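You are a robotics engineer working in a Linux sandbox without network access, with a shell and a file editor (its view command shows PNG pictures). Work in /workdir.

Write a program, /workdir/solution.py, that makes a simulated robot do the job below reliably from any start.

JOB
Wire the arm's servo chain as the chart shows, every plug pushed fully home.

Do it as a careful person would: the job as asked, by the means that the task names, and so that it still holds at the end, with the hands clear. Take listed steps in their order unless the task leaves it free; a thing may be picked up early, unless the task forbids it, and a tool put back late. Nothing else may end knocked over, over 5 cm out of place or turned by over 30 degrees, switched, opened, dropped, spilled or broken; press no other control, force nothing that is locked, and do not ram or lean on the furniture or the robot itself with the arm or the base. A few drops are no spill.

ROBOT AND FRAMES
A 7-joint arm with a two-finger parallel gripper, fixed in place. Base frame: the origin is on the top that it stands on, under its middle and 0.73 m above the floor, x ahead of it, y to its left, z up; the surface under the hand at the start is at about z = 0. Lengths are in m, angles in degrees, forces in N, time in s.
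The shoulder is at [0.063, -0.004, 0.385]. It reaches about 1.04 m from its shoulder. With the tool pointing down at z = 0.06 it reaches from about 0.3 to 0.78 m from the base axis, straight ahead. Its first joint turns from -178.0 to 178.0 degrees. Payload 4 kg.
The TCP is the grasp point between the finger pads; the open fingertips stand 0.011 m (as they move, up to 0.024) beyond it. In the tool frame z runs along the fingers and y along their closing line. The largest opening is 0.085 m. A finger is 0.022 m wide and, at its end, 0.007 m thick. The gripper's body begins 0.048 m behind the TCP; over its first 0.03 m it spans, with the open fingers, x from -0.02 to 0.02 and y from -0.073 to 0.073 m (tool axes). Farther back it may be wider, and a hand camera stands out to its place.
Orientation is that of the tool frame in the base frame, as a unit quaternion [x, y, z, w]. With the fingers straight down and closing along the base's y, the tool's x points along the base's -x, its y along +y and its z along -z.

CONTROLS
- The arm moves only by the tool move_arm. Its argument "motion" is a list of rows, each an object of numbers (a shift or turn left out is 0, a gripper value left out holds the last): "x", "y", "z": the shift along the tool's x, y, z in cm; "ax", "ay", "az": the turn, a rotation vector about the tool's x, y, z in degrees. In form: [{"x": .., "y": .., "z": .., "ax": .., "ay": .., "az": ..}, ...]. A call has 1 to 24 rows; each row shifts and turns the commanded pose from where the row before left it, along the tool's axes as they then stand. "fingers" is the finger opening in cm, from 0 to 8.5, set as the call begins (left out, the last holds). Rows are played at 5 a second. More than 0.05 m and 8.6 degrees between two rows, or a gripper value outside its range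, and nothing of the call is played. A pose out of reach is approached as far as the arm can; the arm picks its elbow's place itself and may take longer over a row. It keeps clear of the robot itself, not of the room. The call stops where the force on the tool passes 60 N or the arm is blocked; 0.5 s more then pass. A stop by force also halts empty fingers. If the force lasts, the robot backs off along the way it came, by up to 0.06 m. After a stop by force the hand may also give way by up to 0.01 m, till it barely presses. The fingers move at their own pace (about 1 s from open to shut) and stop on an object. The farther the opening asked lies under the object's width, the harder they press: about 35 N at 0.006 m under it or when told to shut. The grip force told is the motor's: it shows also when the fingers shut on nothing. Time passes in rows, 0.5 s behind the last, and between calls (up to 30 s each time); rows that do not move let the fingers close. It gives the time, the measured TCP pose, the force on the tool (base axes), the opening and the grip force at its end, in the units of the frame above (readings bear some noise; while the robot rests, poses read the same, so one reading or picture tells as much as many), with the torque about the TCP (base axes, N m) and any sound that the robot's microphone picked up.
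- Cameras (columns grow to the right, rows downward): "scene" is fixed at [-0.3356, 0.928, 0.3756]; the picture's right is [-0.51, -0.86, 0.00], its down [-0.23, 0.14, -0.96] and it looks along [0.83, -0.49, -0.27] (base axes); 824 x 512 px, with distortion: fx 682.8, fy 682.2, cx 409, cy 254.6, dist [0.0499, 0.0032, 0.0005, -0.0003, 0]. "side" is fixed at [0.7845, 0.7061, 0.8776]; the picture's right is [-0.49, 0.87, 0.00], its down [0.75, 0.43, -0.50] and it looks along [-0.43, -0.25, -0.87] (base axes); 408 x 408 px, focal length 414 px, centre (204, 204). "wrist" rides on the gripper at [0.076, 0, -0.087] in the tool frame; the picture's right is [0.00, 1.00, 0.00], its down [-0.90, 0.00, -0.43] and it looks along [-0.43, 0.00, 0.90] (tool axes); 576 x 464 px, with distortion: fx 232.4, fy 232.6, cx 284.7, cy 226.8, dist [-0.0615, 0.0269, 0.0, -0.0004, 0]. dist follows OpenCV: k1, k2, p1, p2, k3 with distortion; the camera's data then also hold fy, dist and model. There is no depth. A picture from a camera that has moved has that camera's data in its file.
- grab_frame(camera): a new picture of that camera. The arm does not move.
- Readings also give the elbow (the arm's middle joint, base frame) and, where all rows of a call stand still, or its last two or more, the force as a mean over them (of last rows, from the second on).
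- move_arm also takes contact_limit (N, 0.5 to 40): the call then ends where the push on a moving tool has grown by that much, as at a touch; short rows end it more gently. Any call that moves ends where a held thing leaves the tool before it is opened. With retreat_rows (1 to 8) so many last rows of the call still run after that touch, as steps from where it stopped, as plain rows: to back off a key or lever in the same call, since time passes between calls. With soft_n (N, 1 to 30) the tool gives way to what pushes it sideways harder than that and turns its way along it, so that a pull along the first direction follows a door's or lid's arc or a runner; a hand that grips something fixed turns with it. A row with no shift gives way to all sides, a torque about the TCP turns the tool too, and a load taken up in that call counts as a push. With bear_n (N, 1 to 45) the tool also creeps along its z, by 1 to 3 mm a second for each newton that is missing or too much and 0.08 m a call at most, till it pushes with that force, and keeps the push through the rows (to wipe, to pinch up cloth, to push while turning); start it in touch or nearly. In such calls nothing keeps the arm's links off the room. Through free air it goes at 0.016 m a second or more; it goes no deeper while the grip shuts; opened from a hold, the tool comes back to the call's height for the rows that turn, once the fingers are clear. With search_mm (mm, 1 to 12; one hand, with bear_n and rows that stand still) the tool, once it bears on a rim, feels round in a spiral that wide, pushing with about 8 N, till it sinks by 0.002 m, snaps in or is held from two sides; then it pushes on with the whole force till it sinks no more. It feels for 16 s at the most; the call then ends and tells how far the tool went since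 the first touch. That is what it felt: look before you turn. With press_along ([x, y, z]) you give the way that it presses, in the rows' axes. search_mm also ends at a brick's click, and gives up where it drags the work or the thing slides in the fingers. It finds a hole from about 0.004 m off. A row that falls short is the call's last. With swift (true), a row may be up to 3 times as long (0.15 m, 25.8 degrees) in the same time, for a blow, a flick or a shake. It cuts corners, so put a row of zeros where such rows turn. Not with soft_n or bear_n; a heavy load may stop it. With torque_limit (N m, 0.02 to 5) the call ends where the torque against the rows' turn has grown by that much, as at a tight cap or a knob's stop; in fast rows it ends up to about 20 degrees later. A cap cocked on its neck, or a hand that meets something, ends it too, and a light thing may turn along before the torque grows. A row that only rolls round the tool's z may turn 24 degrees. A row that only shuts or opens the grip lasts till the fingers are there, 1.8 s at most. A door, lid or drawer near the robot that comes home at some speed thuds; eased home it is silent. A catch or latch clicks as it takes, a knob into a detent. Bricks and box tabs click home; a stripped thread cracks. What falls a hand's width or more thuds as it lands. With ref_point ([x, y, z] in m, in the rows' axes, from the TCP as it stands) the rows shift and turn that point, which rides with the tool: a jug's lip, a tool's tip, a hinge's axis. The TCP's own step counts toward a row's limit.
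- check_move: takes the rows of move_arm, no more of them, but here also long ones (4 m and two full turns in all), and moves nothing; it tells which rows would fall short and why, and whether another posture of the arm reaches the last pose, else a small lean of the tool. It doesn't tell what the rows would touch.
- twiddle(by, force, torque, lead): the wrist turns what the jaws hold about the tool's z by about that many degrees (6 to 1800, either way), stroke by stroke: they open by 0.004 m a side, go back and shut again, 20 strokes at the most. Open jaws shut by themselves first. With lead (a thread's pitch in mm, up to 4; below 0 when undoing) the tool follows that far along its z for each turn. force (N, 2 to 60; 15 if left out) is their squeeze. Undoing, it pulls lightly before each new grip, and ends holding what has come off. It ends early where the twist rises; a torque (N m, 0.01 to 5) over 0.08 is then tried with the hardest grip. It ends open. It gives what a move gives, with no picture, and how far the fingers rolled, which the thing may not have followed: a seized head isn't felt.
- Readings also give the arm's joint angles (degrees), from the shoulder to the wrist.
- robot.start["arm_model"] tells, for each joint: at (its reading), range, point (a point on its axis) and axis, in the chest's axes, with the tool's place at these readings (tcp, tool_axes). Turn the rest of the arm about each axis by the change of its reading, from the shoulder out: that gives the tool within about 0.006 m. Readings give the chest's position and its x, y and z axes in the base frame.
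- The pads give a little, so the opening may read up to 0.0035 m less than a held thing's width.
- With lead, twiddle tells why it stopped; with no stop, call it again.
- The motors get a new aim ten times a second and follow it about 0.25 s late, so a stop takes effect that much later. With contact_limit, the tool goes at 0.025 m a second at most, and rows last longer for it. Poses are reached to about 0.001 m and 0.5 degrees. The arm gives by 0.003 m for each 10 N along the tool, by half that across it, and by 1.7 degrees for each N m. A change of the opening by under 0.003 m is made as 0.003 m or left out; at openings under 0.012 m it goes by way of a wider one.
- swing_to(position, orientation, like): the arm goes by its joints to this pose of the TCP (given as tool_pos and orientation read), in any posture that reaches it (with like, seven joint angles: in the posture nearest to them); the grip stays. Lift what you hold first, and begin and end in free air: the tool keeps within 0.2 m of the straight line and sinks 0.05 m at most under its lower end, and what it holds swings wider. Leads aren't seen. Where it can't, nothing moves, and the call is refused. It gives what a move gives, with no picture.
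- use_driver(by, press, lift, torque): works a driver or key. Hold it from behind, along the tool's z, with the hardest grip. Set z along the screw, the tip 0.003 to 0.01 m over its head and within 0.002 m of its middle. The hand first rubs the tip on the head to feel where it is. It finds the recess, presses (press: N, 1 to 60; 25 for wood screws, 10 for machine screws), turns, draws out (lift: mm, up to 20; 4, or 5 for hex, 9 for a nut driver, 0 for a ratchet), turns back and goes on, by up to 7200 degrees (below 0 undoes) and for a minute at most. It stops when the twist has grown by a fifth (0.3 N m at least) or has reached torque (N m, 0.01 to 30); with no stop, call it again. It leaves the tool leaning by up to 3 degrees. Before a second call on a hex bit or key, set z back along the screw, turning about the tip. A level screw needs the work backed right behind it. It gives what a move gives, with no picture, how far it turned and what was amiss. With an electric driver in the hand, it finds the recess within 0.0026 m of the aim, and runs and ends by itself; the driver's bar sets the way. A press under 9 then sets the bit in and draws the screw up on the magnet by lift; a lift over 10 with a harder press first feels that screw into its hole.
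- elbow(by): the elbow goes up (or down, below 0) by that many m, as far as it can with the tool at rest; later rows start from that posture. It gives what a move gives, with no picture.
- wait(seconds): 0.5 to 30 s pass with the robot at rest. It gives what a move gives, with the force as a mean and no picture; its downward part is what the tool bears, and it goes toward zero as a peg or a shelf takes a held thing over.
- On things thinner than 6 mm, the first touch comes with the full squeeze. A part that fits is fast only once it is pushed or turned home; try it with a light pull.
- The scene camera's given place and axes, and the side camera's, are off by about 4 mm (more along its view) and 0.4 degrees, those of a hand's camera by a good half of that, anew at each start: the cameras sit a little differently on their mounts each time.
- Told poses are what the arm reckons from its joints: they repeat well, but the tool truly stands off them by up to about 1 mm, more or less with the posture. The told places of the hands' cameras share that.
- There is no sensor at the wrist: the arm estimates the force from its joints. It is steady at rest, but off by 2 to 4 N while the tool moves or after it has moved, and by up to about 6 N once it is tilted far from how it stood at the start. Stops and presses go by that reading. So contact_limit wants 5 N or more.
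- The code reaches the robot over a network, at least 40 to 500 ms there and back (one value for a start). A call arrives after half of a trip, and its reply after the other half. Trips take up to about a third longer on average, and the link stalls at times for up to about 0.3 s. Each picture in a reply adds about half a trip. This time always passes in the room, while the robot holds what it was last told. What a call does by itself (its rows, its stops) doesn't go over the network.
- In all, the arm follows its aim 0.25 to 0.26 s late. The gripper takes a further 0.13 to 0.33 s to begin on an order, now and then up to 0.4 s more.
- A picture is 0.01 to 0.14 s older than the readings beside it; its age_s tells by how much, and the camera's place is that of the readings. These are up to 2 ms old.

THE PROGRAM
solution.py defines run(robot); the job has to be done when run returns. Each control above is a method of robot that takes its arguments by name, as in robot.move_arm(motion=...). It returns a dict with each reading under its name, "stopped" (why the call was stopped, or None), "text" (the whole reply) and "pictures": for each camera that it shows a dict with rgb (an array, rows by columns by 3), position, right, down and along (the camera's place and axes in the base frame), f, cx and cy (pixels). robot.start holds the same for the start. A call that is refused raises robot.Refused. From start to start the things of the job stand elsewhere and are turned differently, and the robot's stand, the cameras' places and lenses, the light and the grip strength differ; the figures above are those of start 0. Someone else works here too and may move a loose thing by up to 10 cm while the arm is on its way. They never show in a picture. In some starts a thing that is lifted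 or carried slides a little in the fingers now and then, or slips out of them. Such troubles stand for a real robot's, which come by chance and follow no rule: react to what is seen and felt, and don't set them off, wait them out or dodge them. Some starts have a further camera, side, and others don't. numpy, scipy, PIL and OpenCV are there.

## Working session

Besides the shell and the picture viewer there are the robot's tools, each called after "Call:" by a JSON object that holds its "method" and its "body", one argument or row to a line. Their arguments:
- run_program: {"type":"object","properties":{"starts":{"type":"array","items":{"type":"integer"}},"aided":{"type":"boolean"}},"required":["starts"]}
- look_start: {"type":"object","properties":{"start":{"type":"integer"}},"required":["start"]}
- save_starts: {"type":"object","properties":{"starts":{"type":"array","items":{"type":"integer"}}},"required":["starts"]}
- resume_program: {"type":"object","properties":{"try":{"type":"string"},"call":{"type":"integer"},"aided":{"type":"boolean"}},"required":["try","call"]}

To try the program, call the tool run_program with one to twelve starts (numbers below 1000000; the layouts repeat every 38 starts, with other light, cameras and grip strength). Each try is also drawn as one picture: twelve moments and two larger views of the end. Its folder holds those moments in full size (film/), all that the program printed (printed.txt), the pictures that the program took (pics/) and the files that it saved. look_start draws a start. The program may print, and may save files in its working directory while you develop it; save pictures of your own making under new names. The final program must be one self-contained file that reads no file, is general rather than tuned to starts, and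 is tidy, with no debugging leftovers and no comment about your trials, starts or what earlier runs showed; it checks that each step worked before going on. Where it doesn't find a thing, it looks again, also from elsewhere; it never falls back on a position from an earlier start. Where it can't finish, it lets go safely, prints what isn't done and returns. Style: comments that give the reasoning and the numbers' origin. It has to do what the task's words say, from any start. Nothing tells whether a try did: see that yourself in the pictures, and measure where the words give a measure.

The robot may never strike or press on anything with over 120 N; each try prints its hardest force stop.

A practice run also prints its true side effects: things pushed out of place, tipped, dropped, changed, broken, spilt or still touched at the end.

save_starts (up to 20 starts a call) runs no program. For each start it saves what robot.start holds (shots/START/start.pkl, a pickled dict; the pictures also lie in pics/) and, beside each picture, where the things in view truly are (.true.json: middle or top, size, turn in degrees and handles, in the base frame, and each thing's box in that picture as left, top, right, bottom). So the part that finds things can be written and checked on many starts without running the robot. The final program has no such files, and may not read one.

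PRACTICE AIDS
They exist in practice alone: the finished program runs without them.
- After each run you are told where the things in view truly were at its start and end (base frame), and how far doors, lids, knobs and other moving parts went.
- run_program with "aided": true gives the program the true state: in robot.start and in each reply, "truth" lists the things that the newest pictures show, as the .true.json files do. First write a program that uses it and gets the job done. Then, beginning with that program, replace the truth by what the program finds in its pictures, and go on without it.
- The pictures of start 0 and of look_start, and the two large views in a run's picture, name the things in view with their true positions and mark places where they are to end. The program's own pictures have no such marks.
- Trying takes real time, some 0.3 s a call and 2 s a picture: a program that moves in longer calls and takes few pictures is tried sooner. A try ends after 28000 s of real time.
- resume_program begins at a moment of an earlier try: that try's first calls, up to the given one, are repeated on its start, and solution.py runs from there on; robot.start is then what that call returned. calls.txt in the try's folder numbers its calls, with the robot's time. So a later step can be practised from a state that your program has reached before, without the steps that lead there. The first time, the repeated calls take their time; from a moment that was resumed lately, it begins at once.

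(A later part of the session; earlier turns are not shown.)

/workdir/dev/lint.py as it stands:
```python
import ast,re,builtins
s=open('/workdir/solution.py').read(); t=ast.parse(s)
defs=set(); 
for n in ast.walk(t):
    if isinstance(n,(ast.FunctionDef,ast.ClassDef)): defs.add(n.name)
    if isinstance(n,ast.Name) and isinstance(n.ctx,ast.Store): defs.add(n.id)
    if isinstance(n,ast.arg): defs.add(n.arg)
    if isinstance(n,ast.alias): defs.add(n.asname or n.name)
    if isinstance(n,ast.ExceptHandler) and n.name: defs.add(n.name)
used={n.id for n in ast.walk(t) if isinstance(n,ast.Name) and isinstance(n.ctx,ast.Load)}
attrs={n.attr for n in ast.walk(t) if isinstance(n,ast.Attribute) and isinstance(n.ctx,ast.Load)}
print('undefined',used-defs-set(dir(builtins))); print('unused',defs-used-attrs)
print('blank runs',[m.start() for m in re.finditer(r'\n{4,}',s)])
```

View /workdir/m.png

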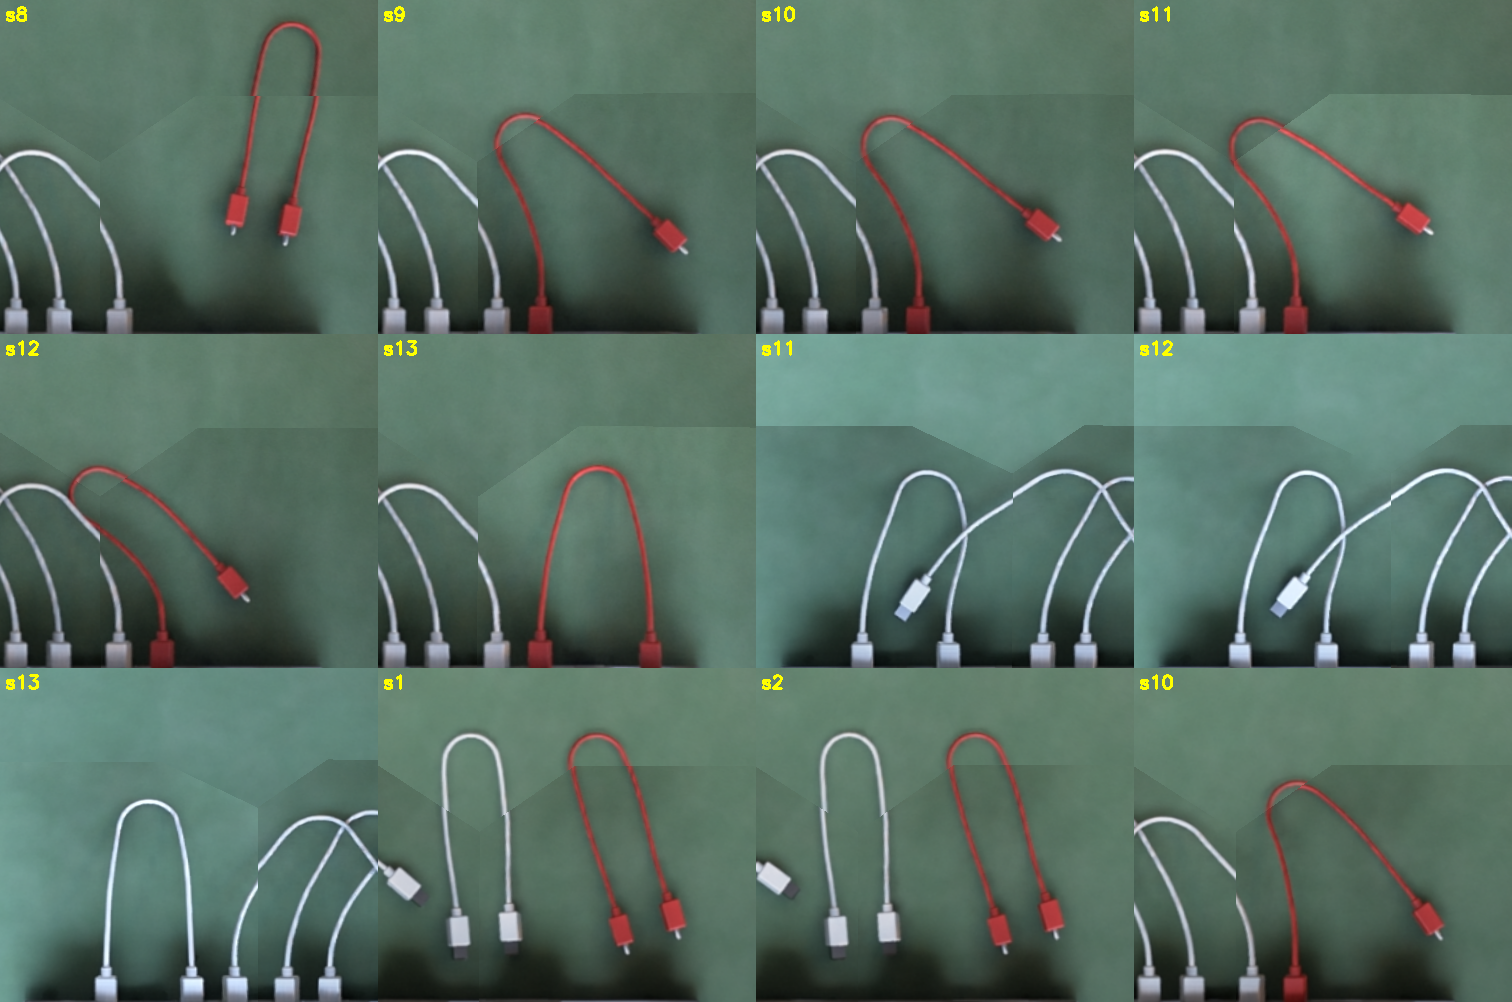

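```bash
cd /workdir; ls; ls dev | head -100; wc -l src/*; cat mk.sh
```

```text
dev
m.png
m1.png
mk.sh
pics
runs
shots
solution.py
src
start0
tr.sh
v
b1.py
b_last.py
base.py
body_pull.py
clean.py
ev.py
gaps_015_start1.pkl
gaps_026_start12.pkl
geo.py
hook.py
lib.py
lint.py
mkres.py
mkres2.py
mont.py
o0.txt
o1.txt
rails.pkl
railset.py
run_collect.py
sol.py
src_v14
src_v22
src_v26
src_v27
src_v28
src_v29
src_v30
src_v31
sv.py
t1.py
t10.py
t11.py
t12.py
t13.py
t14.py
t15.py
t16.py
t17.py
t18.py
t19.py
t2.py
t20.py
t21.py
t22.py
t23.py
t3.py
t30.py
t31.py
t32.py
t33.py
t34.py
t35.py
t36.py
t37.py
t38.py
t39.py
t4.py
t40.py
t41.py
t42.py
t43.py
t5.py
t50.py
t50_0.pkl
t50_9.pkl
t51.py
t52.py
t52_0.pkl
t52_1.pkl
t53.py
t53_0.pkl
t53_1.pkl
t54.py
t54_0.pkl
t54_1.pkl
t55.py
t56.py
t57.py
t58.py
t58_0.pkl
t58_1.pkl
t59.py
t6.py
t60.py
t7.py
t8.py
t9.py
top.py
x1.py
x2.py
  100 src/a_head.py
   61 src/b_view.py
  220 src/c_rail.py
  408 src/d_plugs.py
  163 src/e_arm.py
  378 src/f_plan.py
  584 src/g_job.py
 1914 total
cd /workdir
if [ "$1" = final ]; then cat src/[a-y]_*.py > solution.py; else cat src/[a-y]_*.py dev/hook.py > solution.py; fi
python -m pyflakes solution.py 2>/dev/null; python -c "import ast;ast.parse(open('solution.py').read())"
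```

```bash
cd /workdir; cp -r src dev/src_v32; sh mk.sh final; python dev/lint.py; wc solution.py; awk 'length>100' solution.py | head; sed -n 1,330p solution.py
```

```text
undefined set()
unused {'run', '__init__', '_'}
blank runs []
 1914 12156 94043 solution.py
"""Wire the servo chain: the red lead from the battery's DC to the controller's DC, then
white leads from BUS to 1 IN, 1 OUT to 2 IN, 2 OUT to 3 IN and 3 OUT to 4 IN.

The program finds the rail of modules, measures its sockets and reads the servos'
numbers. Before every plug it looks over the bench again, finds the plugs and follows
their cables in 3D, so that it knows which two belong together and what lies in the
fingers' way. It takes a plug from above, pushes it in level till it snaps, and checks.
The chart sets no order, so the leads are taken such that no loop covers a loose plug.
At the end the plugs are pushed once more, and each cable is followed between its sockets.

Units are m, N and rad. After the rail is found, all places are in the rail's frame:
its origin is on the bench under the battery's socket, x points out of the modules'
faces, y along the rail towards the servos, z up.
"""
import collections
import functools
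import itertools
from dataclasses import dataclass, replace

import cv2
import numpy as np
from scipy import ndimage, optimize, special
from scipy.spatial import distance
from scipy.spatial.transform import Rotation

# The rail's own sizes, as rectified pictures of the hand camera show them.
MODULE_Y = np.array([0.0, 0.105, 0.213, 0.315, 0.417, 0.519])  # battery, controller, servos
MODULE_WIDTH = np.array([0.060, 0.075, 0.064, 0.064, 0.064, 0.064])
MODULE_DEPTH = 0.042
MODULE_TOP = 0.073
RAIL_FRONT = 0.014  # of its foot plate
RAIL_MIDDLE = 0.26
RAIL_HALF = 0.32  # half of its length
SOCKET_Z = 0.042
# The battery has one socket; the controller has DC and BUS, and each servo IN and OUT.
SOCKET_Y = np.concatenate([[0.0], (MODULE_Y[1:, None] + [-0.017, 0.017]).ravel()])
DC_SOCKETS = (0, 1)
BUS_SOCKET = 2

# A lead's own sizes, from the same pictures and from the fingers' opening on it.
BODY_HALF = np.array([0.013, 0.008, 0.0075])  # of a plug: along its axis, across, up
NOSE = {"white": 0.013, "red": 0.010}  # the length that goes into the socket
SLEEVE_END = 0.021  # from the body's middle to where the cable leaves
CABLE_RADIUS = 0.002
CABLE_LENGTH = 0.335

UP = np.array([0.0, 0.0, 1.0])


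class Trouble(Exception):
    """A step failed in a way that the program cannot mend."""


def heading(angle):
    """Level unit vectors for angles about z."""
    return np.stack([np.cos(angle), np.sin(angle), np.zeros_like(angle)], axis=-1)


def wrap(angle):
    """The same angle between -pi and pi."""
    return (angle + np.pi) % (2 * np.pi) - np.pi


def ramp(value, low, high):
    """0 at low, 1 at high, straight in between."""
    return np.clip((value - low) / (high - low), 0.0, 1.0)


def grid(*axes):
    """All combinations of the values along these axes, one to a row."""
    return np.stack(np.meshgrid(*axes, indexing="ij"), axis=-1).reshape(-1, len(axes))


def spread(reach, step):
    """Evenly spaced values from -reach to reach."""
    count = int(round(reach / step))
    return step * np.arange(-count, count + 1)


def placed(poses, points):
    """Points of a model, shape (m, 3), put at level poses (x, y, angle), shape (..., 3)."""
    poses = np.asarray(poses, float)[..., None, :]
    cos, sin = np.cos(poses[..., 2]), np.sin(poses[..., 2])
    x = poses[..., 0] + cos * points[:, 0] - sin * points[:, 1]
    y = poses[..., 1] + sin * points[:, 0] + cos * points[:, 1]
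    return np.stack([x, y, np.broadcast_to(points[:, 2], x.shape)], axis=-1)


def seen_from(poses, points):
    """The inverse of placed: points in the frames of level poses."""
    poses = np.asarray(poses, float)[..., None, :]
    cos, sin = np.cos(poses[..., 2]), np.sin(poses[..., 2])
    dx, dy = points[:, 0] - poses[..., 0], points[:, 1] - poses[..., 1]
    x, y = cos * dx + sin * dy, cos * dy - sin * dx
    return np.stack([x, y, np.broadcast_to(points[:, 2], x.shape)], axis=-1)


def turn_z(angle):
    """The matrix of a turn about z."""
    return Rotation.from_rotvec(angle * UP).as_matrix()


# ---------------------------------------------------------------------------- pictures

# Half of the outline of the gripper in the hand camera, fingers wide open, with a margin
# for the camera's mount: (column - cx) / f and (row - cy) / f, from the middle outwards.
HAND_OUTLINE = np.array([(0.0, 0.66), (0.29, 0.64), (0.44, 0.70), (0.47, 0.58), (0.32, 0.30),
                         (0.32, 0.11), (0.45, 0.11), (0.68, 0.33), (1.08, 0.43), (1.50, 0.80),
                         (1.50, 1.50), (0.0, 1.50)])


class View:
    """A picture with its camera, in the frame whose base pose is `frame` (x, y, angle).

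    `mount` corrects the told camera: a shift and a rotation vector in its own axes.
    """

    def __init__(self, picture, frame=(0.0, 0.0, 0.0), mount=np.zeros(6), on_hand=True):
        self.rgb = np.asarray(picture["rgb"], np.float32)
        told = Rotation.from_matrix([picture["right"], picture["down"], picture["along"]])
        position = np.asarray(picture["position"], float) + told.as_matrix().T @ mount[:3]
        self.position = seen_from(frame, position[None])[0]
        self.axes = (Rotation.from_rotvec(mount[3:]) * told).as_matrix() @ turn_z(frame[2])
        self.focal = np.array([picture["f"], picture.get("fy", picture["f"])])
        self.centre = np.array([picture["cx"], picture["cy"]])
        self.dist = np.asarray(picture.get("dist", np.zeros(5)), float)
        self.clear = np.ones(self.rgb.shape[:2], np.float32)  # 0 where the gripper shows
        if on_hand:
            for side in (-1, 1):
                outline = HAND_OUTLINE * (side, 1) * self.focal + self.centre
                cv2.fillPoly(self.clear, [outline.round().astype(np.int32)], 0.0)

    def project(self, points):
        """Pixels (column, row) of points; those behind the camera land far outside."""
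        local = (np.asarray(points) - self.position) @ self.axes.T
        depth = np.maximum(local[..., 2], 1e-4)
        x, y = np.clip(local[..., 0] / depth, -3, 3), np.clip(local[..., 1] / depth, -3, 3)
        k1, k2, p1, p2, k3 = self.dist
        r2 = x * x + y * y
        radial = 1 + r2 * (k1 + r2 * (k2 + r2 * k3))
        column = x * radial + 2 * p1 * x * y + p2 * (r2 + 2 * x * x)
        row = y * radial + p1 * (r2 + 2 * y * y) + 2 * p2 * x * y
        pixels = np.stack([column, row], axis=-1) * self.focal + self.centre
        return np.where(local[..., 2:] > 1e-3, pixels, -1e4)

    def sample(self, image, points):
        """The values of an image of this view at points, 0 outside the picture."""
        pixels = self.project(points).astype(np.float32)
        flat = pixels.reshape(-1, 2)
        count = len(flat)
        width = 1024  # remap takes no map with a side over 32767
        flat = np.pad(flat, ((0, -count % width), (0, 0))).reshape(-1, width, 2)
        values = cv2.remap(image, flat, None, cv2.INTER_LINEAR)
        layers = image.shape[2:]
        return values.reshape(-1, *layers)[:count].reshape(pixels.shape[:-1] + layers)


def plane(origin, across, down, columns, rows):
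    """Points of a flat patch: origin + columns[i] * across + rows[j] * down, at [j, i]."""
    return (np.asarray(origin, float) + columns[None, :, None] * np.asarray(across, float)
            + rows[:, None, None] * np.asarray(down, float))


# ---------------------------------------------------------------------------- the rail

def hue_layers(view):
    """How yellow, blue, colourless and green each pixel is, and whether it is in view.

    Shares of the pixel's brightness are used, so that shade and sun count alike. The
    palest things are taken as white, against the camera's colour cast.
    """
    rgb = cv2.GaussianBlur(view.rgb, (0, 0), 1.0)
    paleness = rgb.min(axis=-1)
    white = np.median(rgb[paleness >= np.percentile(paleness, 97)], axis=0) + 1
    red, green, blue = np.moveaxis(rgb * white.mean() / white, -1, 0)
    total = red + green + blue + 30  # the 30 keeps the grain of black things colourless
    # The battery's top has 0.12 to 0.25 by the glare on it, the bench up to 0.05.
    yellow = ramp((np.minimum(red, green) - blue) / total, 0.06, 0.12)
    bluish = ramp((blue - red) / total, 0.08, 0.18) * ramp((blue - green) / total, 0.02, 0.07)
    bench = ramp((green - red) / total, 0.015, 0.05) * ramp((green - blue) / total, -0.01, 0.02)
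    bench *= 1 - yellow
    grey = (1 - bench) * (1 - yellow) * (1 - bluish)
    layers = np.dstack([yellow, bluish, grey, bench]) * view.clear[..., None]
    return layers.astype(np.float32)


def rail_score(views, layers, poses):
    """How well the rail at each pose explains the pictures; up to 1 for each.

    The chart shows the same row of colours, but only the real row has the bench in front
    of it over its whole length.
    """
    def block(module):
        return grid(spread(0.016, 0.016) - MODULE_DEPTH / 2,
                    MODULE_Y[module] + spread(0.4, 0.2) * MODULE_WIDTH[module],
                    [SOCKET_Z, MODULE_TOP])

    # The points of each hue, and the share of them below which a pose counts for nothing.
    parts = [(block(0), 0.3), (block(1), 0.3),
             (np.vstack([block(module)[::5] for module in range(2, 6)]), 0.5),
             (grid([0.04, 0.09, 0.14], np.linspace(0.0, 0.5, 8), [0.0]), 0.45)]
    total = np.zeros(len(poses))
    for view, layer in zip(views, layers):
        shares = []
        for index, (part, least) in enumerate(parts):
            points = placed(poses, part)
            found = view.sample(np.ascontiguousarray(layer[..., index]), points).sum(axis=1)
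            visible = view.sample(view.clear, points).sum(axis=1)
            # Servos and bench that are out of the picture count half.
            benefit = 0.5 * (len(part) - visible) if index >= 2 else 0.0
            shares.append(ramp((found + benefit) / len(part), least, 0.9))
        total += np.prod(shares, axis=0)
    return total


def find_rail(views, least):
    """The rail's rough base pose (x, y, angle) from its colours; None if it scores too little."""
    layers = [hue_layers(view) for view in views]
    axis = spread(1.0, 0.008)  # all that the arm could reach
    floor = plane((0, 0, MODULE_TOP), (1, 0, 0), (0, 1, 0), axis, axis)
    yellow = sum(view.sample(layer, floor)[..., 0] for view, layer in zip(views, layers))
    yellow = ndimage.uniform_filter(yellow, 4)
    seeds = floor[yellow > 0.6][:, :2]
    if not len(seeds):
        return None
    seeds = seeds[np.argsort(-yellow[yellow > 0.6])[:1500]]
    angles = np.radians(np.arange(0, 360, 4.0))
    poses = np.column_stack([np.repeat(seeds, len(angles), axis=0), np.tile(angles, len(seeds))])
    poses[:, :2] += MODULE_DEPTH / 2 * heading(poses[:, 2])[:, :2]
    # The blue top beside the yellow one weeds out most poses cheaply.
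    middle = placed(poses, np.array([[-MODULE_DEPTH / 2, MODULE_Y[1], MODULE_TOP]]))[:, 0]
    blue = sum(view.sample(layer, middle)[:, 1] for view, layer in zip(views, layers))
    poses = poses[blue > 0.5]
    if not len(poses):
        return None
    best = poses[np.argmax(rail_score(views, layers, poses))]
    poses = best + grid(spread(0.015, 0.003), spread(0.015, 0.003), np.radians(spread(5, 0.5)))
    score = rail_score(views, layers, poses)
    if score.max() < least:
        return None
    return poses[score > 0.95 * score.max()].mean(axis=0)


FACE_PIXEL = 0.0005


def socket_template(round_hole):
    """A socket's pale 21 x 16 mm plate with its dark hole, and 2 mm of the face round it."""
    y, z = np.abs(np.meshgrid(spread(0.0125, FACE_PIXEL), spread(0.010, FACE_PIXEL)))
    plate = ramp(np.maximum(y - 0.0105, z - 0.008), 0.0005, -0.0005)
    hole = np.hypot(y, z) - 0.0032 if round_hole else np.maximum(y - 0.0065, z - 0.0045)
    return cv2.GaussianBlur((plate * ramp(hole, -0.0005, 0.0005)).astype(np.float32), (0, 0), 1.2)


class FaceMap:
    """How much each place of the modules' face plane looks like a socket in one view."""

    def __init__(self, view, y_range=(-0.06, 0.60), z_reach=0.04):
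        self.view = view
        self.y = np.arange(*y_range, FACE_PIXEL)
        self.z = SOCKET_Z + spread(z_reach, FACE_PIXEL)
        points = plane((0, 0, 0), (0, 1, 0), UP, self.y, self.z)
        # The plates are pale in all three colours, the yellow, blue and black faces are not.
        pale = view.sample(view.rgb, points).min(axis=-1)
        hidden = view.sample(view.clear, points) < 0.99
        self.match = []
        for round_hole in (False, True):
            template = socket_template(round_hole)
            margins = [(side // 2, side // 2) for side in template.shape]
            match = np.pad(cv2.matchTemplate(pale, template, cv2.TM_CCOEFF_NORMED), margins)
            match[ndimage.maximum_filter(hidden, template.shape)] = 0.0
            self.match.append(match)

    def likeness(self, socket, points):
        """The match where the rays to these supposed places of a socket cut the plane."""
        eye = self.view.position
        cut = eye + (points - eye) * (eye[0] / (eye[0] - points[..., :1]))
        index = [(cut[..., 2] - self.z[0]) / FACE_PIXEL, (cut[..., 1] - self.y[0]) / FACE_PIXEL]
        return ndimage.map_coordinates(self.match[socket in DC_SOCKETS], index, order=1)

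    def peak(self, socket, near, reach):
        """The best match within reach of a supposed place, or None if it is a poor one."""
        match = self.match[socket in DC_SOCKETS]
        eye = self.view.position
        cut = eye + (near - eye) * (eye[0] / (eye[0] - near[0]))
        inside = np.outer(np.abs(self.z - cut[2]) <= reach, np.abs(self.y - cut[1]) <= reach)
        row, column = np.unravel_index(np.argmax(match * inside), match.shape)
        if not inside[row, column] or match[row, column] < 0.6:
            return None
        around = match[row - 1:row + 2, column - 1:column + 2]
        if around.max() > match[row, column] or around.min() <= 0:
            return None

        def vertex(before, middle, after):
            """Where the parabola through three values peaks."""
            return 0.5 * (before - after) / min(before - 2 * middle + after, -1e-6) * FACE_PIXEL

        y, z = self.y[column] + vertex(*around[1]), self.z[row] + vertex(*around[:, 1])
        return np.array([0.0, y, z])


def socket_point(socket):
    return np.array([0.0, SOCKET_Y[socket], SOCKET_Z])


def measure_rail(pictures, rough):
    """The rail's exact base pose and the hand camera's mount error, or None.

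    The pictures are taken with the hand turned both ways, so an error of the mount
    shifts the sockets differently in each and can be told from a shift of the rail.
    """
    sockets = np.array([socket_point(k) for k in range(len(SOCKET_Y))])
    frame = np.asarray(rough, float)
    for reach in (0.024, 0.004):  # the colours place the rail to about 0.02 m
        faces = [FaceMap(View(picture, frame)) for picture in pictures]
        # Shifts of both ends of the rail out of the plane, and of the whole along it.
        ends = grid(*[spread(reach, reach / 12)] * 3)
        poses = np.column_stack([ends[:, 0], ends[:, 2], (ends[:, 0] - ends[:, 1]) / SOCKET_Y[-1]])
        supposed = placed(poses, sockets)
        score = sum(np.maximum(face.likeness(k, supposed[:, k]), 0) ** 2
                    for face in faces for k in range(len(sockets)))
        best = poses[np.argmax(score)]
        frame = np.append(placed(frame, best[None] * (1, 1, 0))[0, :2], frame[2] + best[2])
    sightings = []
    for picture in pictures:
        face = FaceMap(View(picture, frame))
        peaks = {k: face.peak(k, point, 0.005) for k, point in enumerate(sockets)}
        found = [k for k, peak in peaks.items() if peak is not None]
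        if found:
            pixels = face.view.project(np.array([peaks[k] for k in found]))
```

```bash
cd /workdir; cat src/e_arm.py src/f_plan.py
```

```text
# ---------------------------------------------------------------------------- the arm

# A pose of the tool is (x, y, z, yaw, pitch, roll). At zero angles the fingers point down
# and the camera is on the +x side. Pitch leans the hand towards the camera's side, and
# roll then leans it about the level line that a held plug lies along.
FINGERS_DOWN = np.diag([1.0, -1.0, -1.0])
CAMERA_IN_TOOL = np.array([0.076, 0.0, -0.087])
WIDE_OPEN = 0.085
NARROW = 0.026  # an opening that fits between the plugs of neighbouring sockets
CLEAR_HEIGHT = 0.19  # with the TCP this high, the leaning hand passes over modules and loops
ROW_KEYS = ("x", "y", "z", "ax", "ay", "az")
MOST_ROWS = 24


def tool_axes(pose):
    """The tool's x, y and z at a pose, as columns."""
    return Rotation.from_euler("ZXY", [pose[3], pose[5], pose[4]]).as_matrix() @ FINGERS_DOWN


def shifted(pose, shift):
    return np.concatenate([pose[:3] + shift, pose[3:]])


def camera_pose(eye, yaw=0.0, pitch=0.0):
    """The tool pose that puts the hand camera at eye."""
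    pose = np.array([*eye, yaw, pitch, 0.0])
    return shifted(pose, -tool_axes(pose) @ CAMERA_IN_TOOL)


class Arm:
    """Moves the tool between poses of the working frame and keeps the last readings."""

    def __init__(self, robot):
        self.robot = robot
        self.frame = np.zeros(3)
        self.mount = np.zeros(6)
        self.reply = robot.start
        self.heard = []
        model = robot.start["arm_model"]
        points = np.array(model["point"])
        self.shoulder_in_base = points[1] + robot.start["chest position"]
        self.hand_length = np.linalg.norm(points[5] - model["tcp"])
        # 12 mm short of a straight elbow, where the arm still follows well in all directions.
        self.stretch = (np.linalg.norm(points[3] - points[1])
                        + np.linalg.norm(points[5] - points[3]) - 0.012)
        self.goal = np.zeros(6)  # `pose` counts the yaw's whole turns from the goal's
        self.goal = self.pose

    def use_frame(self, frame):
        """Work in the frame at this base pose from now on."""
        in_base = placed(self.frame, self.goal[None, :3])
        yaw = self.goal[3] + self.frame[2] - frame[2]
        self.goal = np.array([*seen_from(frame, in_base)[0], yaw, *self.goal[4:]])
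        self.frame = np.asarray(frame, float)
        # Count the yaw's whole turns as the last joint does, to keep it off its stops.
        ahead = np.radians(self.reply["joint angles"][6]) - self.last_joint(self.goal)
        self.goal[3] += ahead - wrap(ahead)

    @property
    def pose(self):
        """The measured pose; `goal` is the commanded one, which the next rows start from."""
        position = seen_from(self.frame, np.array([self.reply["tool_pos"]]))[0]
        axes = turn_z(-self.frame[2]) @ Rotation.from_quat(self.reply["orientation"]).as_matrix()
        yaw, roll, pitch = Rotation.from_matrix(axes @ FINGERS_DOWN).as_euler("ZXY")
        return np.array([*position, self.goal[3] + wrap(yaw - self.goal[3]), pitch, roll])

    @property
    def force(self):
        return turn_z(-self.frame[2]) @ self.reply["ft_force"]

    @property
    def opening(self):
        return self.reply["grip_width"]

    @property
    def shoulder(self):
        return seen_from(self.frame, self.shoulder_in_base[None])[0]

    def overreach(self, pose):
        """By how much a pose lies beyond the arm's stretch (below 0: within it)."""
        wrist = pose[:3] - self.hand_length * tool_axes(pose)[:, 2]
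        return np.linalg.norm(wrist - self.shoulder) - self.stretch

    def last_joint(self, pose):
        """The last joint's angle with the elbow on top: the yaw less the arm's bearing."""
        x, y, _ = pose[:3] - self.shoulder
        return pose[3] - np.arctan2(y, x)

    def reaches(self, pose):
        """Whether the arm gets to a pose with its last joint 10 degrees short of its stops."""
        return self.overreach(pose) <= 0 and abs(self.last_joint(pose)) < np.radians(165)

    def drawn_in(self, pose):
        """The pose, shifted level towards the shoulder as far as it takes to reach it."""
        while self.overreach(pose) > 0:
            inward = (self.shoulder - pose[:3]) * (1, 1, 0)
            pose = shifted(pose, 0.005 * inward / np.linalg.norm(inward))
        return pose

    def move(self, *poses, step=0.04, fingers=None, contact_limit=None, rest=0, pressing=False):
        """Go through the poses in straight lines; False if the arm was stopped.

        Rows are relative, so small errors add up. Unless the arm is `pressing` and gives
        way, a part of what it is off by is therefore taken into account.
        """
        rows, here = [], self.goal
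        for pose in poses:
            change = pose - here
            # A row may hold 0.05 m and 8.6 degrees.
            length, angle = np.linalg.norm(change[:3]), np.abs(change[3:]).sum()
            count = int(max(length / step, angle / np.radians(8))) + 1
            for _ in range(count):
                axes, there = tool_axes(here), here + change / count
                shift = 100 * axes.T @ (there - here)[:3]
                turn = Rotation.from_matrix(axes.T @ tool_axes(there)).as_rotvec(degrees=True)
                rows.append(dict(zip(ROW_KEYS, map(float, [*shift, *turn]))))
                here = there
        rows += [{"x": 0.0}] * rest
        options = {}
        if fingers is not None:
            options["fingers"] = float(100 * fingers)
        if contact_limit is not None:
            options["contact_limit"] = contact_limit
        self.heard = []
        for first in range(0, len(rows), MOST_ROWS):
            self.reply = self.robot.move_arm(motion=rows[first:first + MOST_ROWS], **options)
            lines = self.reply["text"].splitlines()
            self.heard += [line for line in lines if line.startswith("heard")]
            if self.reply["stopped"]:
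                self.goal = self.pose
                return False
        self.goal = here
        if poses and not pressing:
            self.goal = here + 0.3 * (self.pose - here)
        return True

    def raise_elbow(self):
        """The elbow wanders to one side as the hand goes to and fro; put it back on top."""
        for _ in range(4):
            low = self.reply["elbow"][2]
            self.reply = self.robot.elbow(by=0.3)
            if self.reply["elbow"][2] < low + 0.01:
                break

    def grip(self, opening):
        return self.move(fingers=opening, rest=1)

    def withdraw(self):
        """Let go of anything held and rise, gently, to above the modules."""
        self.goal = self.pose
        self.grip(np.clip(self.opening, NARROW, WIDE_OPEN))
        self.move(shifted(self.goal, max(CLEAR_HEIGHT - self.goal[2], 0.0) * UP), contact_limit=10)

    def hears(self, sound):
        return any(sound in line for line in self.heard)

    def picture(self):
        return self.robot.grab_frame(camera="wrist")["pictures"]["wrist"]

    def look(self):
        return View(self.picture(), self.frame, self.mount)


# ---------------------------------------------------------------------------- planning

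# Plans are ranked by costs that stand for risk: 0 for a square grasp in the open, about 1
# for one that may well fail, and infinite for one that would hit something.

FINGERTIP = 0.0235  # beyond the TCP, at the openings used here
# The hand's outline at heights above the fingertips: its half width across the closing
# line, and how far it stands out beyond a pad along that line.
HAND_HEIGHTS = np.array([0.0, 0.025, 0.037, 0.044, 0.050, 0.070, 0.087])
HAND_ACROSS = np.array([0.011, 0.011, 0.0135, 0.0135, 0.0195, 0.0195, 0.0375])
HAND_BEYOND = np.array([0.007, 0.010, 0.016, 0.025, 0.033, 0.045, 0.050])
RAIL_EDGES = np.vstack([grid([x], np.arange(-0.05, 0.58, 0.004), [z]) for x, z in
                        ((RAIL_FRONT, 0.008), (0.0, 0.03), (0.0, 0.052), (0.0, MODULE_TOP))])
PLUG_WIDTH = 2 * BODY_HALF[1]
ROOMY = PLUG_WIDTH + 0.016  # the opening for a plug in the open
UNHOOKING_LIFT = 0.03  # a plug's height, and as much again for the droop of one held by its cable


@dataclass
class Grasp:
    pose: np.ndarray
    opening: float
    width: float  # of what the pads close on
    cost: float
    entry: np.ndarray = None  # from the pose to where the open jaws come down

    @property
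    def way_in(self):
        """Down beside the thing, level till over it, and down round it."""
        return [shifted(self.pose, self.entry), shifted(self.pose, self.entry[2] * UP), self.pose]


NO_GRASP = Grasp(None, 0.0, 0.0, np.inf)


def by_cost(choice):
    return choice.cost


def hand_pose(point, yaw, pitch, roll, opening):
    """The tool pose with the fingertips round a point, and their corners just off the bench."""
    pose = np.array([*point, yaw, pitch, roll])
    dip = HAND_ACROSS[0] * abs(np.sin(pitch)) + (opening / 2 + HAND_BEYOND[0]) * abs(np.sin(roll))
    # 2.5 mm under a plug's axis the tips hold it well and still pass over cables on the bench.
    pose[2] = max(point[2] - 0.0025, dip + 0.0005)
    return shifted(pose, -FINGERTIP * tool_axes(pose)[:, 2])


def fingertips(pose):
    return pose[:3] + FINGERTIP * tool_axes(pose)[:, 2]


def plug_points(plug):
    """Points on a plug's upper edges, from its nose to the stiff start of its cable."""
    local = np.vstack([grid(spread(0.013, 0.0065), spread(0.008, 0.008), [0.0075]),
                       grid([-0.025, -0.019, 0.019], spread(0.005, 0.005), [0.004]),
                       [[0.028, 0.0, 0.0]]])
    return plug.pose[:3] + local @ plug.axes.T


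def crowding(gap):
    """The cost of passing something by this gap. Places are seen to 1 or 2 mm."""
    return np.inf if gap < 0.0015 else 100 * max(0.006 - gap, 0)


class Surroundings:
    """What may be in the way of one plug: hard things, and cables that give way."""

    def __init__(self, plugs, leads, *own):
        """Without the `own` plugs and the first 0.12 m of cable behind each."""
        others = [plug_points(plug) for plug in plugs if plug not in own]
        self.hard = np.vstack([RAIL_EDGES] + others)
        self.cables = np.empty((0, 3))
        for lead in leads:
            first, last = (round(0.12 / TRACE_STEP) * (plug in own) for plug in lead.plugs)
            self.cables = np.vstack([self.cables, lead.cable[first:len(lead.cable) - last]])
        # Traced heights are good to about 2 mm; what is that low lies on the bench.
        self.cables[self.cables[:, 2] < 0.0055, 2] = CABLE_RADIUS

    def room_for(self, points):
        """How far a thing with these points would be from all else, seen from above."""
        things = np.vstack([self.hard, self.cables])
        return distance.cdist(points[:, :2], things[:, :2]).min()

    def cables_along(self, start, end, reach):
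        """The points of the cables that come within reach of a line, seen from above."""
        line = np.linspace(start[:2], end[:2], 30)
        return self.cables[distance.cdist(self.cables[:, :2], line).min(axis=1) < reach]

    def hard_gap(self, pose, opening):
        """How far the nearest hard thing above the fingertips is from the hand."""
        x, y, z = ((self.hard - pose[:3]) @ tool_axes(pose)).T
        height = FINGERTIP - z
        beside = np.maximum(np.abs(x) - np.interp(height, HAND_HEIGHTS, HAND_ACROSS),
                            np.abs(y) - opening / 2 - np.interp(height, HAND_HEIGHTS, HAND_BEYOND))
        return beside[height > -0.0005].min(initial=1.0)

    def cable_gap(self, pose, opening, over=-np.inf, under=np.inf, astride=np.inf):
        """The same for the jaws and the cables that are `over` and `under` two heights.

        The flanks above the jaws only nudge a cable aside. Cables higher than `astride`
        may run between the jaws.
        """
        cables = self.cables[(over < self.cables[:, 2]) & (self.cables[:, 2] < under)]
        x, y, z = ((cables - pose[:3]) @ tool_axes(pose)).T
        outside = np.abs(y) - opening / 2 - HAND_BEYOND[0]
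        inside = np.where(cables[:, 2] > astride, opening / 2 - np.abs(y), -np.inf)
        beside = np.max([np.abs(x) - HAND_ACROSS[0], outside, inside], axis=0) - CABLE_RADIUS
        return beside[z - CABLE_RADIUS < FINGERTIP + 0.0005].min(initial=1.0)

    def entered(self, arm, grasp, top, to_shift=False):
        """The grasp with its best entry and whole cost; `top` is the height of the thing.

        Where another cable hangs over the thing, the jaws come down beside that cable and
        push it away with their outsides. For a mere shift they may also go astride it,
        if what they close on is wide enough to leave that cable free.
        """
        pose, opening = grasp.pose, grasp.opening
        cost = grasp.cost + crowding(self.hard_gap(pose, opening))
        if cost == np.inf or not arm.reaches(pose):
            return NO_GRASP
        direct = [crowding(self.cable_gap(pose, opening)),
                  # A cable that is only just off the bench gives way under a fingertip.
                  0.7 + crowding(self.cable_gap(pose, opening, over=0.010))]
        if to_shift and grasp.width == PLUG_WIDTH:
            direct.append(0.3 + crowding(self.cable_gap(pose, opening, astride=top - 0.002)))
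        ways = [(min(direct), np.zeros(3))]
        if min(direct) > 0.3:
            ways += self.side_entries(arm, grasp, top, to_shift)
        extra, entry = min(ways, key=lambda way: way[0])
        return replace(grasp, cost=cost + extra, entry=entry)

    def side_entries(self, arm, grasp, top, to_shift):
        """The cost and the entry of each way to the grasp's pose from beside it."""
        pose, opening = grasp.pose, grasp.opening
        tips = fingertips(pose)[2]
        for angle in range(0, 360, 30):
            # Along the thing the jaws slide low; from elsewhere they pass over it.
            lift = max(top + 0.002 - tips, 0.0) if angle % 180 else 0.0
            not_pushed = crowding(self.cable_gap(pose, opening, under=tips + lift + 0.004))
            if not_pushed == np.inf:
                continue
            # A cable that is pushed far along a plug winds round it when the plug is lifted.
            longest = 0.04 if lift or to_shift else 0.016 if angle else 0.024
            for length in np.arange(0.008, longest + 0.001, 0.008):
                entry = length * heading(pose[3] + np.radians(angle)) + lift * UP
                there = shifted(pose, entry)
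                if self.hard_gap(there, opening) < 0.002 or not arm.reaches(there):
                    break
                landing = crowding(self.cable_gap(there, opening) - 0.001)
                yield 0.15 + 12 * length + not_pushed + landing, entry

    def over_nose(self, plug, moved):
        """How far the plug, so moved, must be drawn back to rise without hooking a cable."""
        x, y, z = ((self.cables - plug.pose[:3] - moved) @ plug.axes).T
        # The nose ends 26 mm before the middle; 6 mm are added all round.
        over = (np.abs(y) < 0.014) & (z > -0.003) & (x > -0.032) & (x < 0.0)
        return (x[over] + 0.036).max(initial=0.0)

    def carry_height(self, start, end):
        """A height for a plug's axis that takes it over all cables between two places."""
        highest = self.cables_along(start, end, 0.045)[:, 2].max(initial=0.0)
        return np.clip(highest + 0.022, SOCKET_Z + 0.004, 0.085)


def home_point(socket):
    """Where the middle of a plug is when it is home in this socket."""
    return socket_point(socket) + (BODY_HALF[0], 0, 0)


def seated_plug(colour, socket, roll=0.0):
    return Plug(colour, np.array([*home_point(socket), 0, 0, roll]), socket=socket)


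def seat_pose(arm, around, plug, hold, socket):
    """The tool pose that has the plug, taken at `hold`, home in a socket; None if there is none.

    The pads centre a plug and square it, but its pitch stays as it was taken.
    """
    in_hand = (plug.pose[:3] - hold[:3]) @ tool_axes(hold) * (1, 0, 1)
    # The red plug's pin is round, so the hand may lean about it to reach farther.
    rolls = sorted(np.radians(spread(24, 3)), key=abs)
    for roll in rolls if plug.colour == "red" else [0.0]:
        pose = np.array([*home_point(socket), 0.0, hold[4] - plug.pose[4], roll])
        pose = shifted(pose, -tool_axes(pose) @ in_hand)
        if arm.reaches(shifted(pose, (0.04, 0, 0))):
            return pose if around.hard_gap(pose, NARROW) > 0.001 else None
    return None


def rocked(seat, pivot, pitch):
    """The seat's pose, pitched about a point."""
    pose = seat + (0, 0, 0, 0, pitch, 0)
    pose[:3] = pivot + tool_axes(pose) @ tool_axes(seat).T @ (seat[:3] - pivot)
    return pose


def plan_pick(arm, around, plug, socket):
    """The best grasp that takes the plug from where it lies into the socket, or None."""
    grasps = []
    rolls = spread(18, 6) if plug.colour == "red" else [0]  # a keyed plug must lie square
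    # The pads sit behind the body's middle, so that they stay clear of the module's face.
    for roll, pitch, along, opening in itertools.product(
            np.radians(rolls), np.radians([0, -6, 6, -12, 12]),
            (0.004, 0.008), (ROOMY, NARROW, PLUG_WIDTH + 0.006)):
        pose = hand_pose(plug.point(along), *(plug.pose[3:] + (0, pitch, roll)), opening)
        # Square on and with the pads on most of the body, the plug stays put under the push.
        shallow = fingertips(pose)[2] - plug.point(along)[2] + 0.0025
        cost = (3 * abs(roll) + abs(pitch) + 400 * shallow + 200 * (along - 0.004)
                + 20 * (ROOMY - opening))
        if opening > PLUG_WIDTH * (1 + abs(roll)) + 0.003:
            grasps.append(Grasp(pose, opening, PLUG_WIDTH, cost))
    best, top = NO_GRASP, plug_points(plug)[:, 2].max()
    for grasp in sorted(grasps, key=by_cost):
        if grasp.cost < best.cost and seat_pose(arm, around, plug, grasp.pose, socket) is not None:
            best = min(best, around.entered(arm, grasp, top), key=by_cost)
    return None if best is NO_GRASP else best


def cable_place(cable, step, cost):
    """A place to hold a cable by: the point, the cable's yaw and width there, and a cost."""
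    tangent = cable[step + 2] - cable[step - 2]
    return cable[step], np.arctan2(tangent[1], tangent[0]), 2 * CABLE_RADIUS, cost


def holds_for_drag(arm, around, places):
    """The best hold at each of these places on a lead that has one, the cheapest first."""
    # Skew, pitch, roll, and the room between the jaws beside the thing.
    styles = grid(np.radians([0, -25, 25]), np.radians([0, -15, 15, -30, 30]),
                  np.radians([0, -8, 8, -15, 15]), [0.009, 0.016, 0.028])
    costs = np.abs(styles - (0, 0, 0, 0.016)) @ (1, 1, 2, 10)
    holds = []
    for point, yaw, width, cost in places:
        best, top = NO_GRASP, point[2] + max(width / 2, 0.005)
        for (skew, pitch, roll, room), extra in zip(styles[np.argsort(costs)], np.sort(costs)):
            if cost + extra < best.cost:
                opening = width + room + 2 * BODY_HALF[0] * abs(skew)
                facing = wrap(2 * (yaw + skew)) / 2  # either way round will do
                pose = hand_pose(point, facing, pitch, roll, opening)
                grasp = Grasp(pose, opening, width, cost + extra)
                best = min(best, around.entered(arm, grasp, top, to_shift=True), key=by_cost)
        if best is not NO_GRASP:
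            holds.append(best)
    return sorted(holds, key=by_cost)


def free_places(arm, around, lead, plug):
    """Ways to lay a plug nearby so that it can be picked, with their costs, the best first."""
    places = []
    cable = lead.cable_from(plug)
    for dx, dy, turn in grid(spread(0.09, 0.015), spread(0.09, 0.015), [0.0, 0.5, 1.0]):
        yaw = plug.pose[3] - turn * np.clip(plug.pose[3], -np.pi / 2, np.pi / 2)
        x, y = plug.pose[:2] + (dx, dy)
        moved = Plug(plug.colour, np.array([x, y, BODY_HALF[2], yaw, 0, 0]))
        slack = CABLE_LENGTH - np.linalg.norm(moved.point(SLEEVE_END) - cable[-1])
        # In front of the rail, clear of seated plugs and short of the bench's edge.
        in_field = 0.055 < x < 0.21 and -0.03 < y < 0.59
        if not in_field or np.hypot(dx, dy) < 0.02 or slack < 0.08:
            continue
        pose = hand_pose(moved.point(0.004), yaw, 0, 0, ROOMY)
        gap = min(around.hard_gap(pose, ROOMY), around.cable_gap(pose, ROOMY),
                  around.room_for(plug_points(moved)))
        # Dragged through under a cable and carried back over it, the lead would wind round it.
        wound = len(around.cables_along(cable[round(0.08 / TRACE_STEP)], moved.pose, TRACE_STEP))
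        effort = 6 * np.hypot(dx, dy) + 0.4 * abs(yaw - plug.pose[3])
        awkward = (0.8 * max(abs(yaw) - 1.4, 0) + 60 * max(0.015 - gap, 0)
                   + 20 * max(arm.overreach(pose) + 0.015, 0) + 0.8 * bool(wound))
        places.append((effort + awkward, moved))
    return sorted(places, key=lambda place: place[0])


def carried_to(hold, plug, moved):
    """Where the tool goes from its hold on a lead to take the plug, level, to another place."""
    held = seen_from(plug.pose[[0, 1, 3]], hold[None, :3])
    yaw = hold[3] + moved.pose[3] - plug.pose[3]
    return np.array([*placed(moved.pose[[0, 1, 3]], held)[0], yaw, *hold[4:]])


def plan_shift(arm, around, lead, plug, places, lift=0.0):
    """A hold, and a pose to move it to, that lay the plug on one of the places; or None."""
    on_plug = [(plug.point(along), plug.pose[3], PLUG_WIDTH, 5 * abs(along))
               for along in (0.003, -0.008, 0.013)]
    # The farther from the plug the cable is held, the less surely the plug follows.
    on_cable = [cable_place(lead.cable_from(plug), step, 0.3 + 0.05 * step)
                for step in range(3, 29, 2)]
    plans = []
    for grasp in holds_for_drag(arm, around, on_plug + on_cable)[:6]:
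        for cost, moved in places[:40]:
            end = carried_to(grasp.pose, plug, moved)
            way = np.linspace(shifted(grasp.pose, lift * UP), shifted(end, lift * UP), 8)
            if (arm.reaches(end) and np.linalg.norm((end - grasp.pose)[:2]) > 0.02
                    and min(around.hard_gap(pose, grasp.width) for pose in [*way, end]) > 0):
                # A high cable that the hand pushes along springs back over the plug.
                # A low one cannot, and would push the plug back instead.
                touches = [around.cable_gap(pose, grasp.width, under=0.018) < 0 for pose in way[2:]]
                pushed = np.linalg.norm((way[-1] - way[np.argmax(touches + [True]) + 1])[:2])
                plans.append((grasp.cost + cost + 20 * pushed, grasp, end))
    return min(plans, key=lambda plan: plan[0])[1:] if plans else None


def plan_unhooking(arm, plugs, leads, plug):
    """A hold and an end pose that part a plug from one that it is hooked to; or None.

    Where the cables of two plugs cross, their spring draws the plugs together, and a drag
    takes both along. So the plug of the upper cable is lifted to the other one's far side.
    """
    lead_of = {end: lead for lead in leads for end in lead.plugs if end.socket is None}
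    gaps = {end: np.linalg.norm((end.pose - plug.pose)[:3]) for end in lead_of if end is not plug}
    if min(gaps.values(), default=np.inf) > 0.04:
        return None
    pair = plug, min(gaps, key=gaps.get)
    strands = [np.vstack([end.pose[:3], lead_of[end].cable_from(end)[:28]]) for end in pair]
    crossing = first_crossing(*strands)
    if crossing is None:
        return None
    # Over 50 mm round the crossing, but not where the plugs still hold their cables up.
    heights = [strand[max(step - 5, 6):][:10, 2].mean() for strand, step in zip(strands, crossing)]
    upper, lower = pair if heights[0] > heights[1] else pair[::-1]
    x, y, _ = sum(strand[15] - strand[0] for strand in strands)
    far_side = heading(np.arctan2(y, x) + np.pi / 2)
    far_side *= np.sign((lower.pose - upper.pose)[:3] @ far_side)
    lead, around = lead_of[upper], Surroundings(plugs, leads, upper)
    places = [(cost, moved) for cost, moved in free_places(arm, around, lead, upper)
              if (moved.pose - lower.pose)[:3] @ far_side > 0.04]
    return plan_shift(arm, around, lead, upper, places, UNHOOKING_LIFT)


def plan_swing(arm, around, lead):
    """The cost, hold and end pose that swing a lead's loop off those it crosses; or None.

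    The loop turns about the middle between the plugs, which stay about where they are.
    """
    def swung(points, angle):
        return lead.middle + (points - lead.middle) @ turn_z(angle).T

    top = len(lead.cable) // 2
    x, y, _ = lead.cable[top] - lead.middle
    whole = np.vstack([lead.cable, *map(plug_points, lead.plugs)])
    swings = []
    for angle in np.radians(spread(50, 5)):
        room = around.room_for(swung(whole, angle))
        if room > 0.008:
            # The loop springs back a little, and its plugs are best taken from straight ahead.
            slant = abs(wrap(np.arctan2(y, x) + angle))
            swings.append((abs(angle) + 40 * max(0.025 - room, 0) + slant ** 2, angle))
    if not swings:
        return None
    cost, angle = min(swings)
    # The lower of two cables would carry the upper one along; they are 4 mm apart in height.
    near = distance.cdist(lead.cable[:, :2], around.cables[:, :2]) < 0.015
    mine, theirs = lead.cable[near.any(axis=1), 2], around.cables[near.any(axis=0), 2]
    cost += 150 * (theirs.mean() - np.maximum(mine, CABLE_RADIUS).mean())
    # Near the top of the loop, but not where that hangs over the bench's edge.
    places = [cable_place(lead.cable, top + step, 0.02 * abs(step))
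              for step in range(-14, 15, 2) if lead.cable[top + step, 2] > 0]
    for grasp in holds_for_drag(arm, around, places):
        end = np.array([*swung(grasp.pose[:3], angle), *(grasp.pose[3:] + (angle, 0, 0))])
        if arm.reaches(end):
            return cost + grasp.cost, grasp, end
    return None


def plan_squaring(arm, around, seat, socket):
    """The tool pose that lays the held plug on a free place before its socket, or None."""
    home = home_point(socket)
    in_hand = (home - seat[:3]) @ tool_axes(seat)
    offsets = grid(np.arange(0.04, 0.13, 0.01), spread(0.08, 0.01))
    for offset in sorted(offsets, key=np.linalg.norm):
        plug = Plug("white", np.array([*(home[:2] + offset), BODY_HALF[2], 0, 0, 0]))
        pose = plug.pose + (0, 0, 0, 0, seat[4], 0)
        pose = shifted(pose, -tool_axes(pose) @ in_hand)
        gap = min(around.room_for(plug_points(plug)) - 0.002, around.hard_gap(pose, PLUG_WIDTH),
                  around.cable_gap(pose, PLUG_WIDTH))
        if gap > 0.003 and arm.reaches(pose):
            return pose
    return None
```

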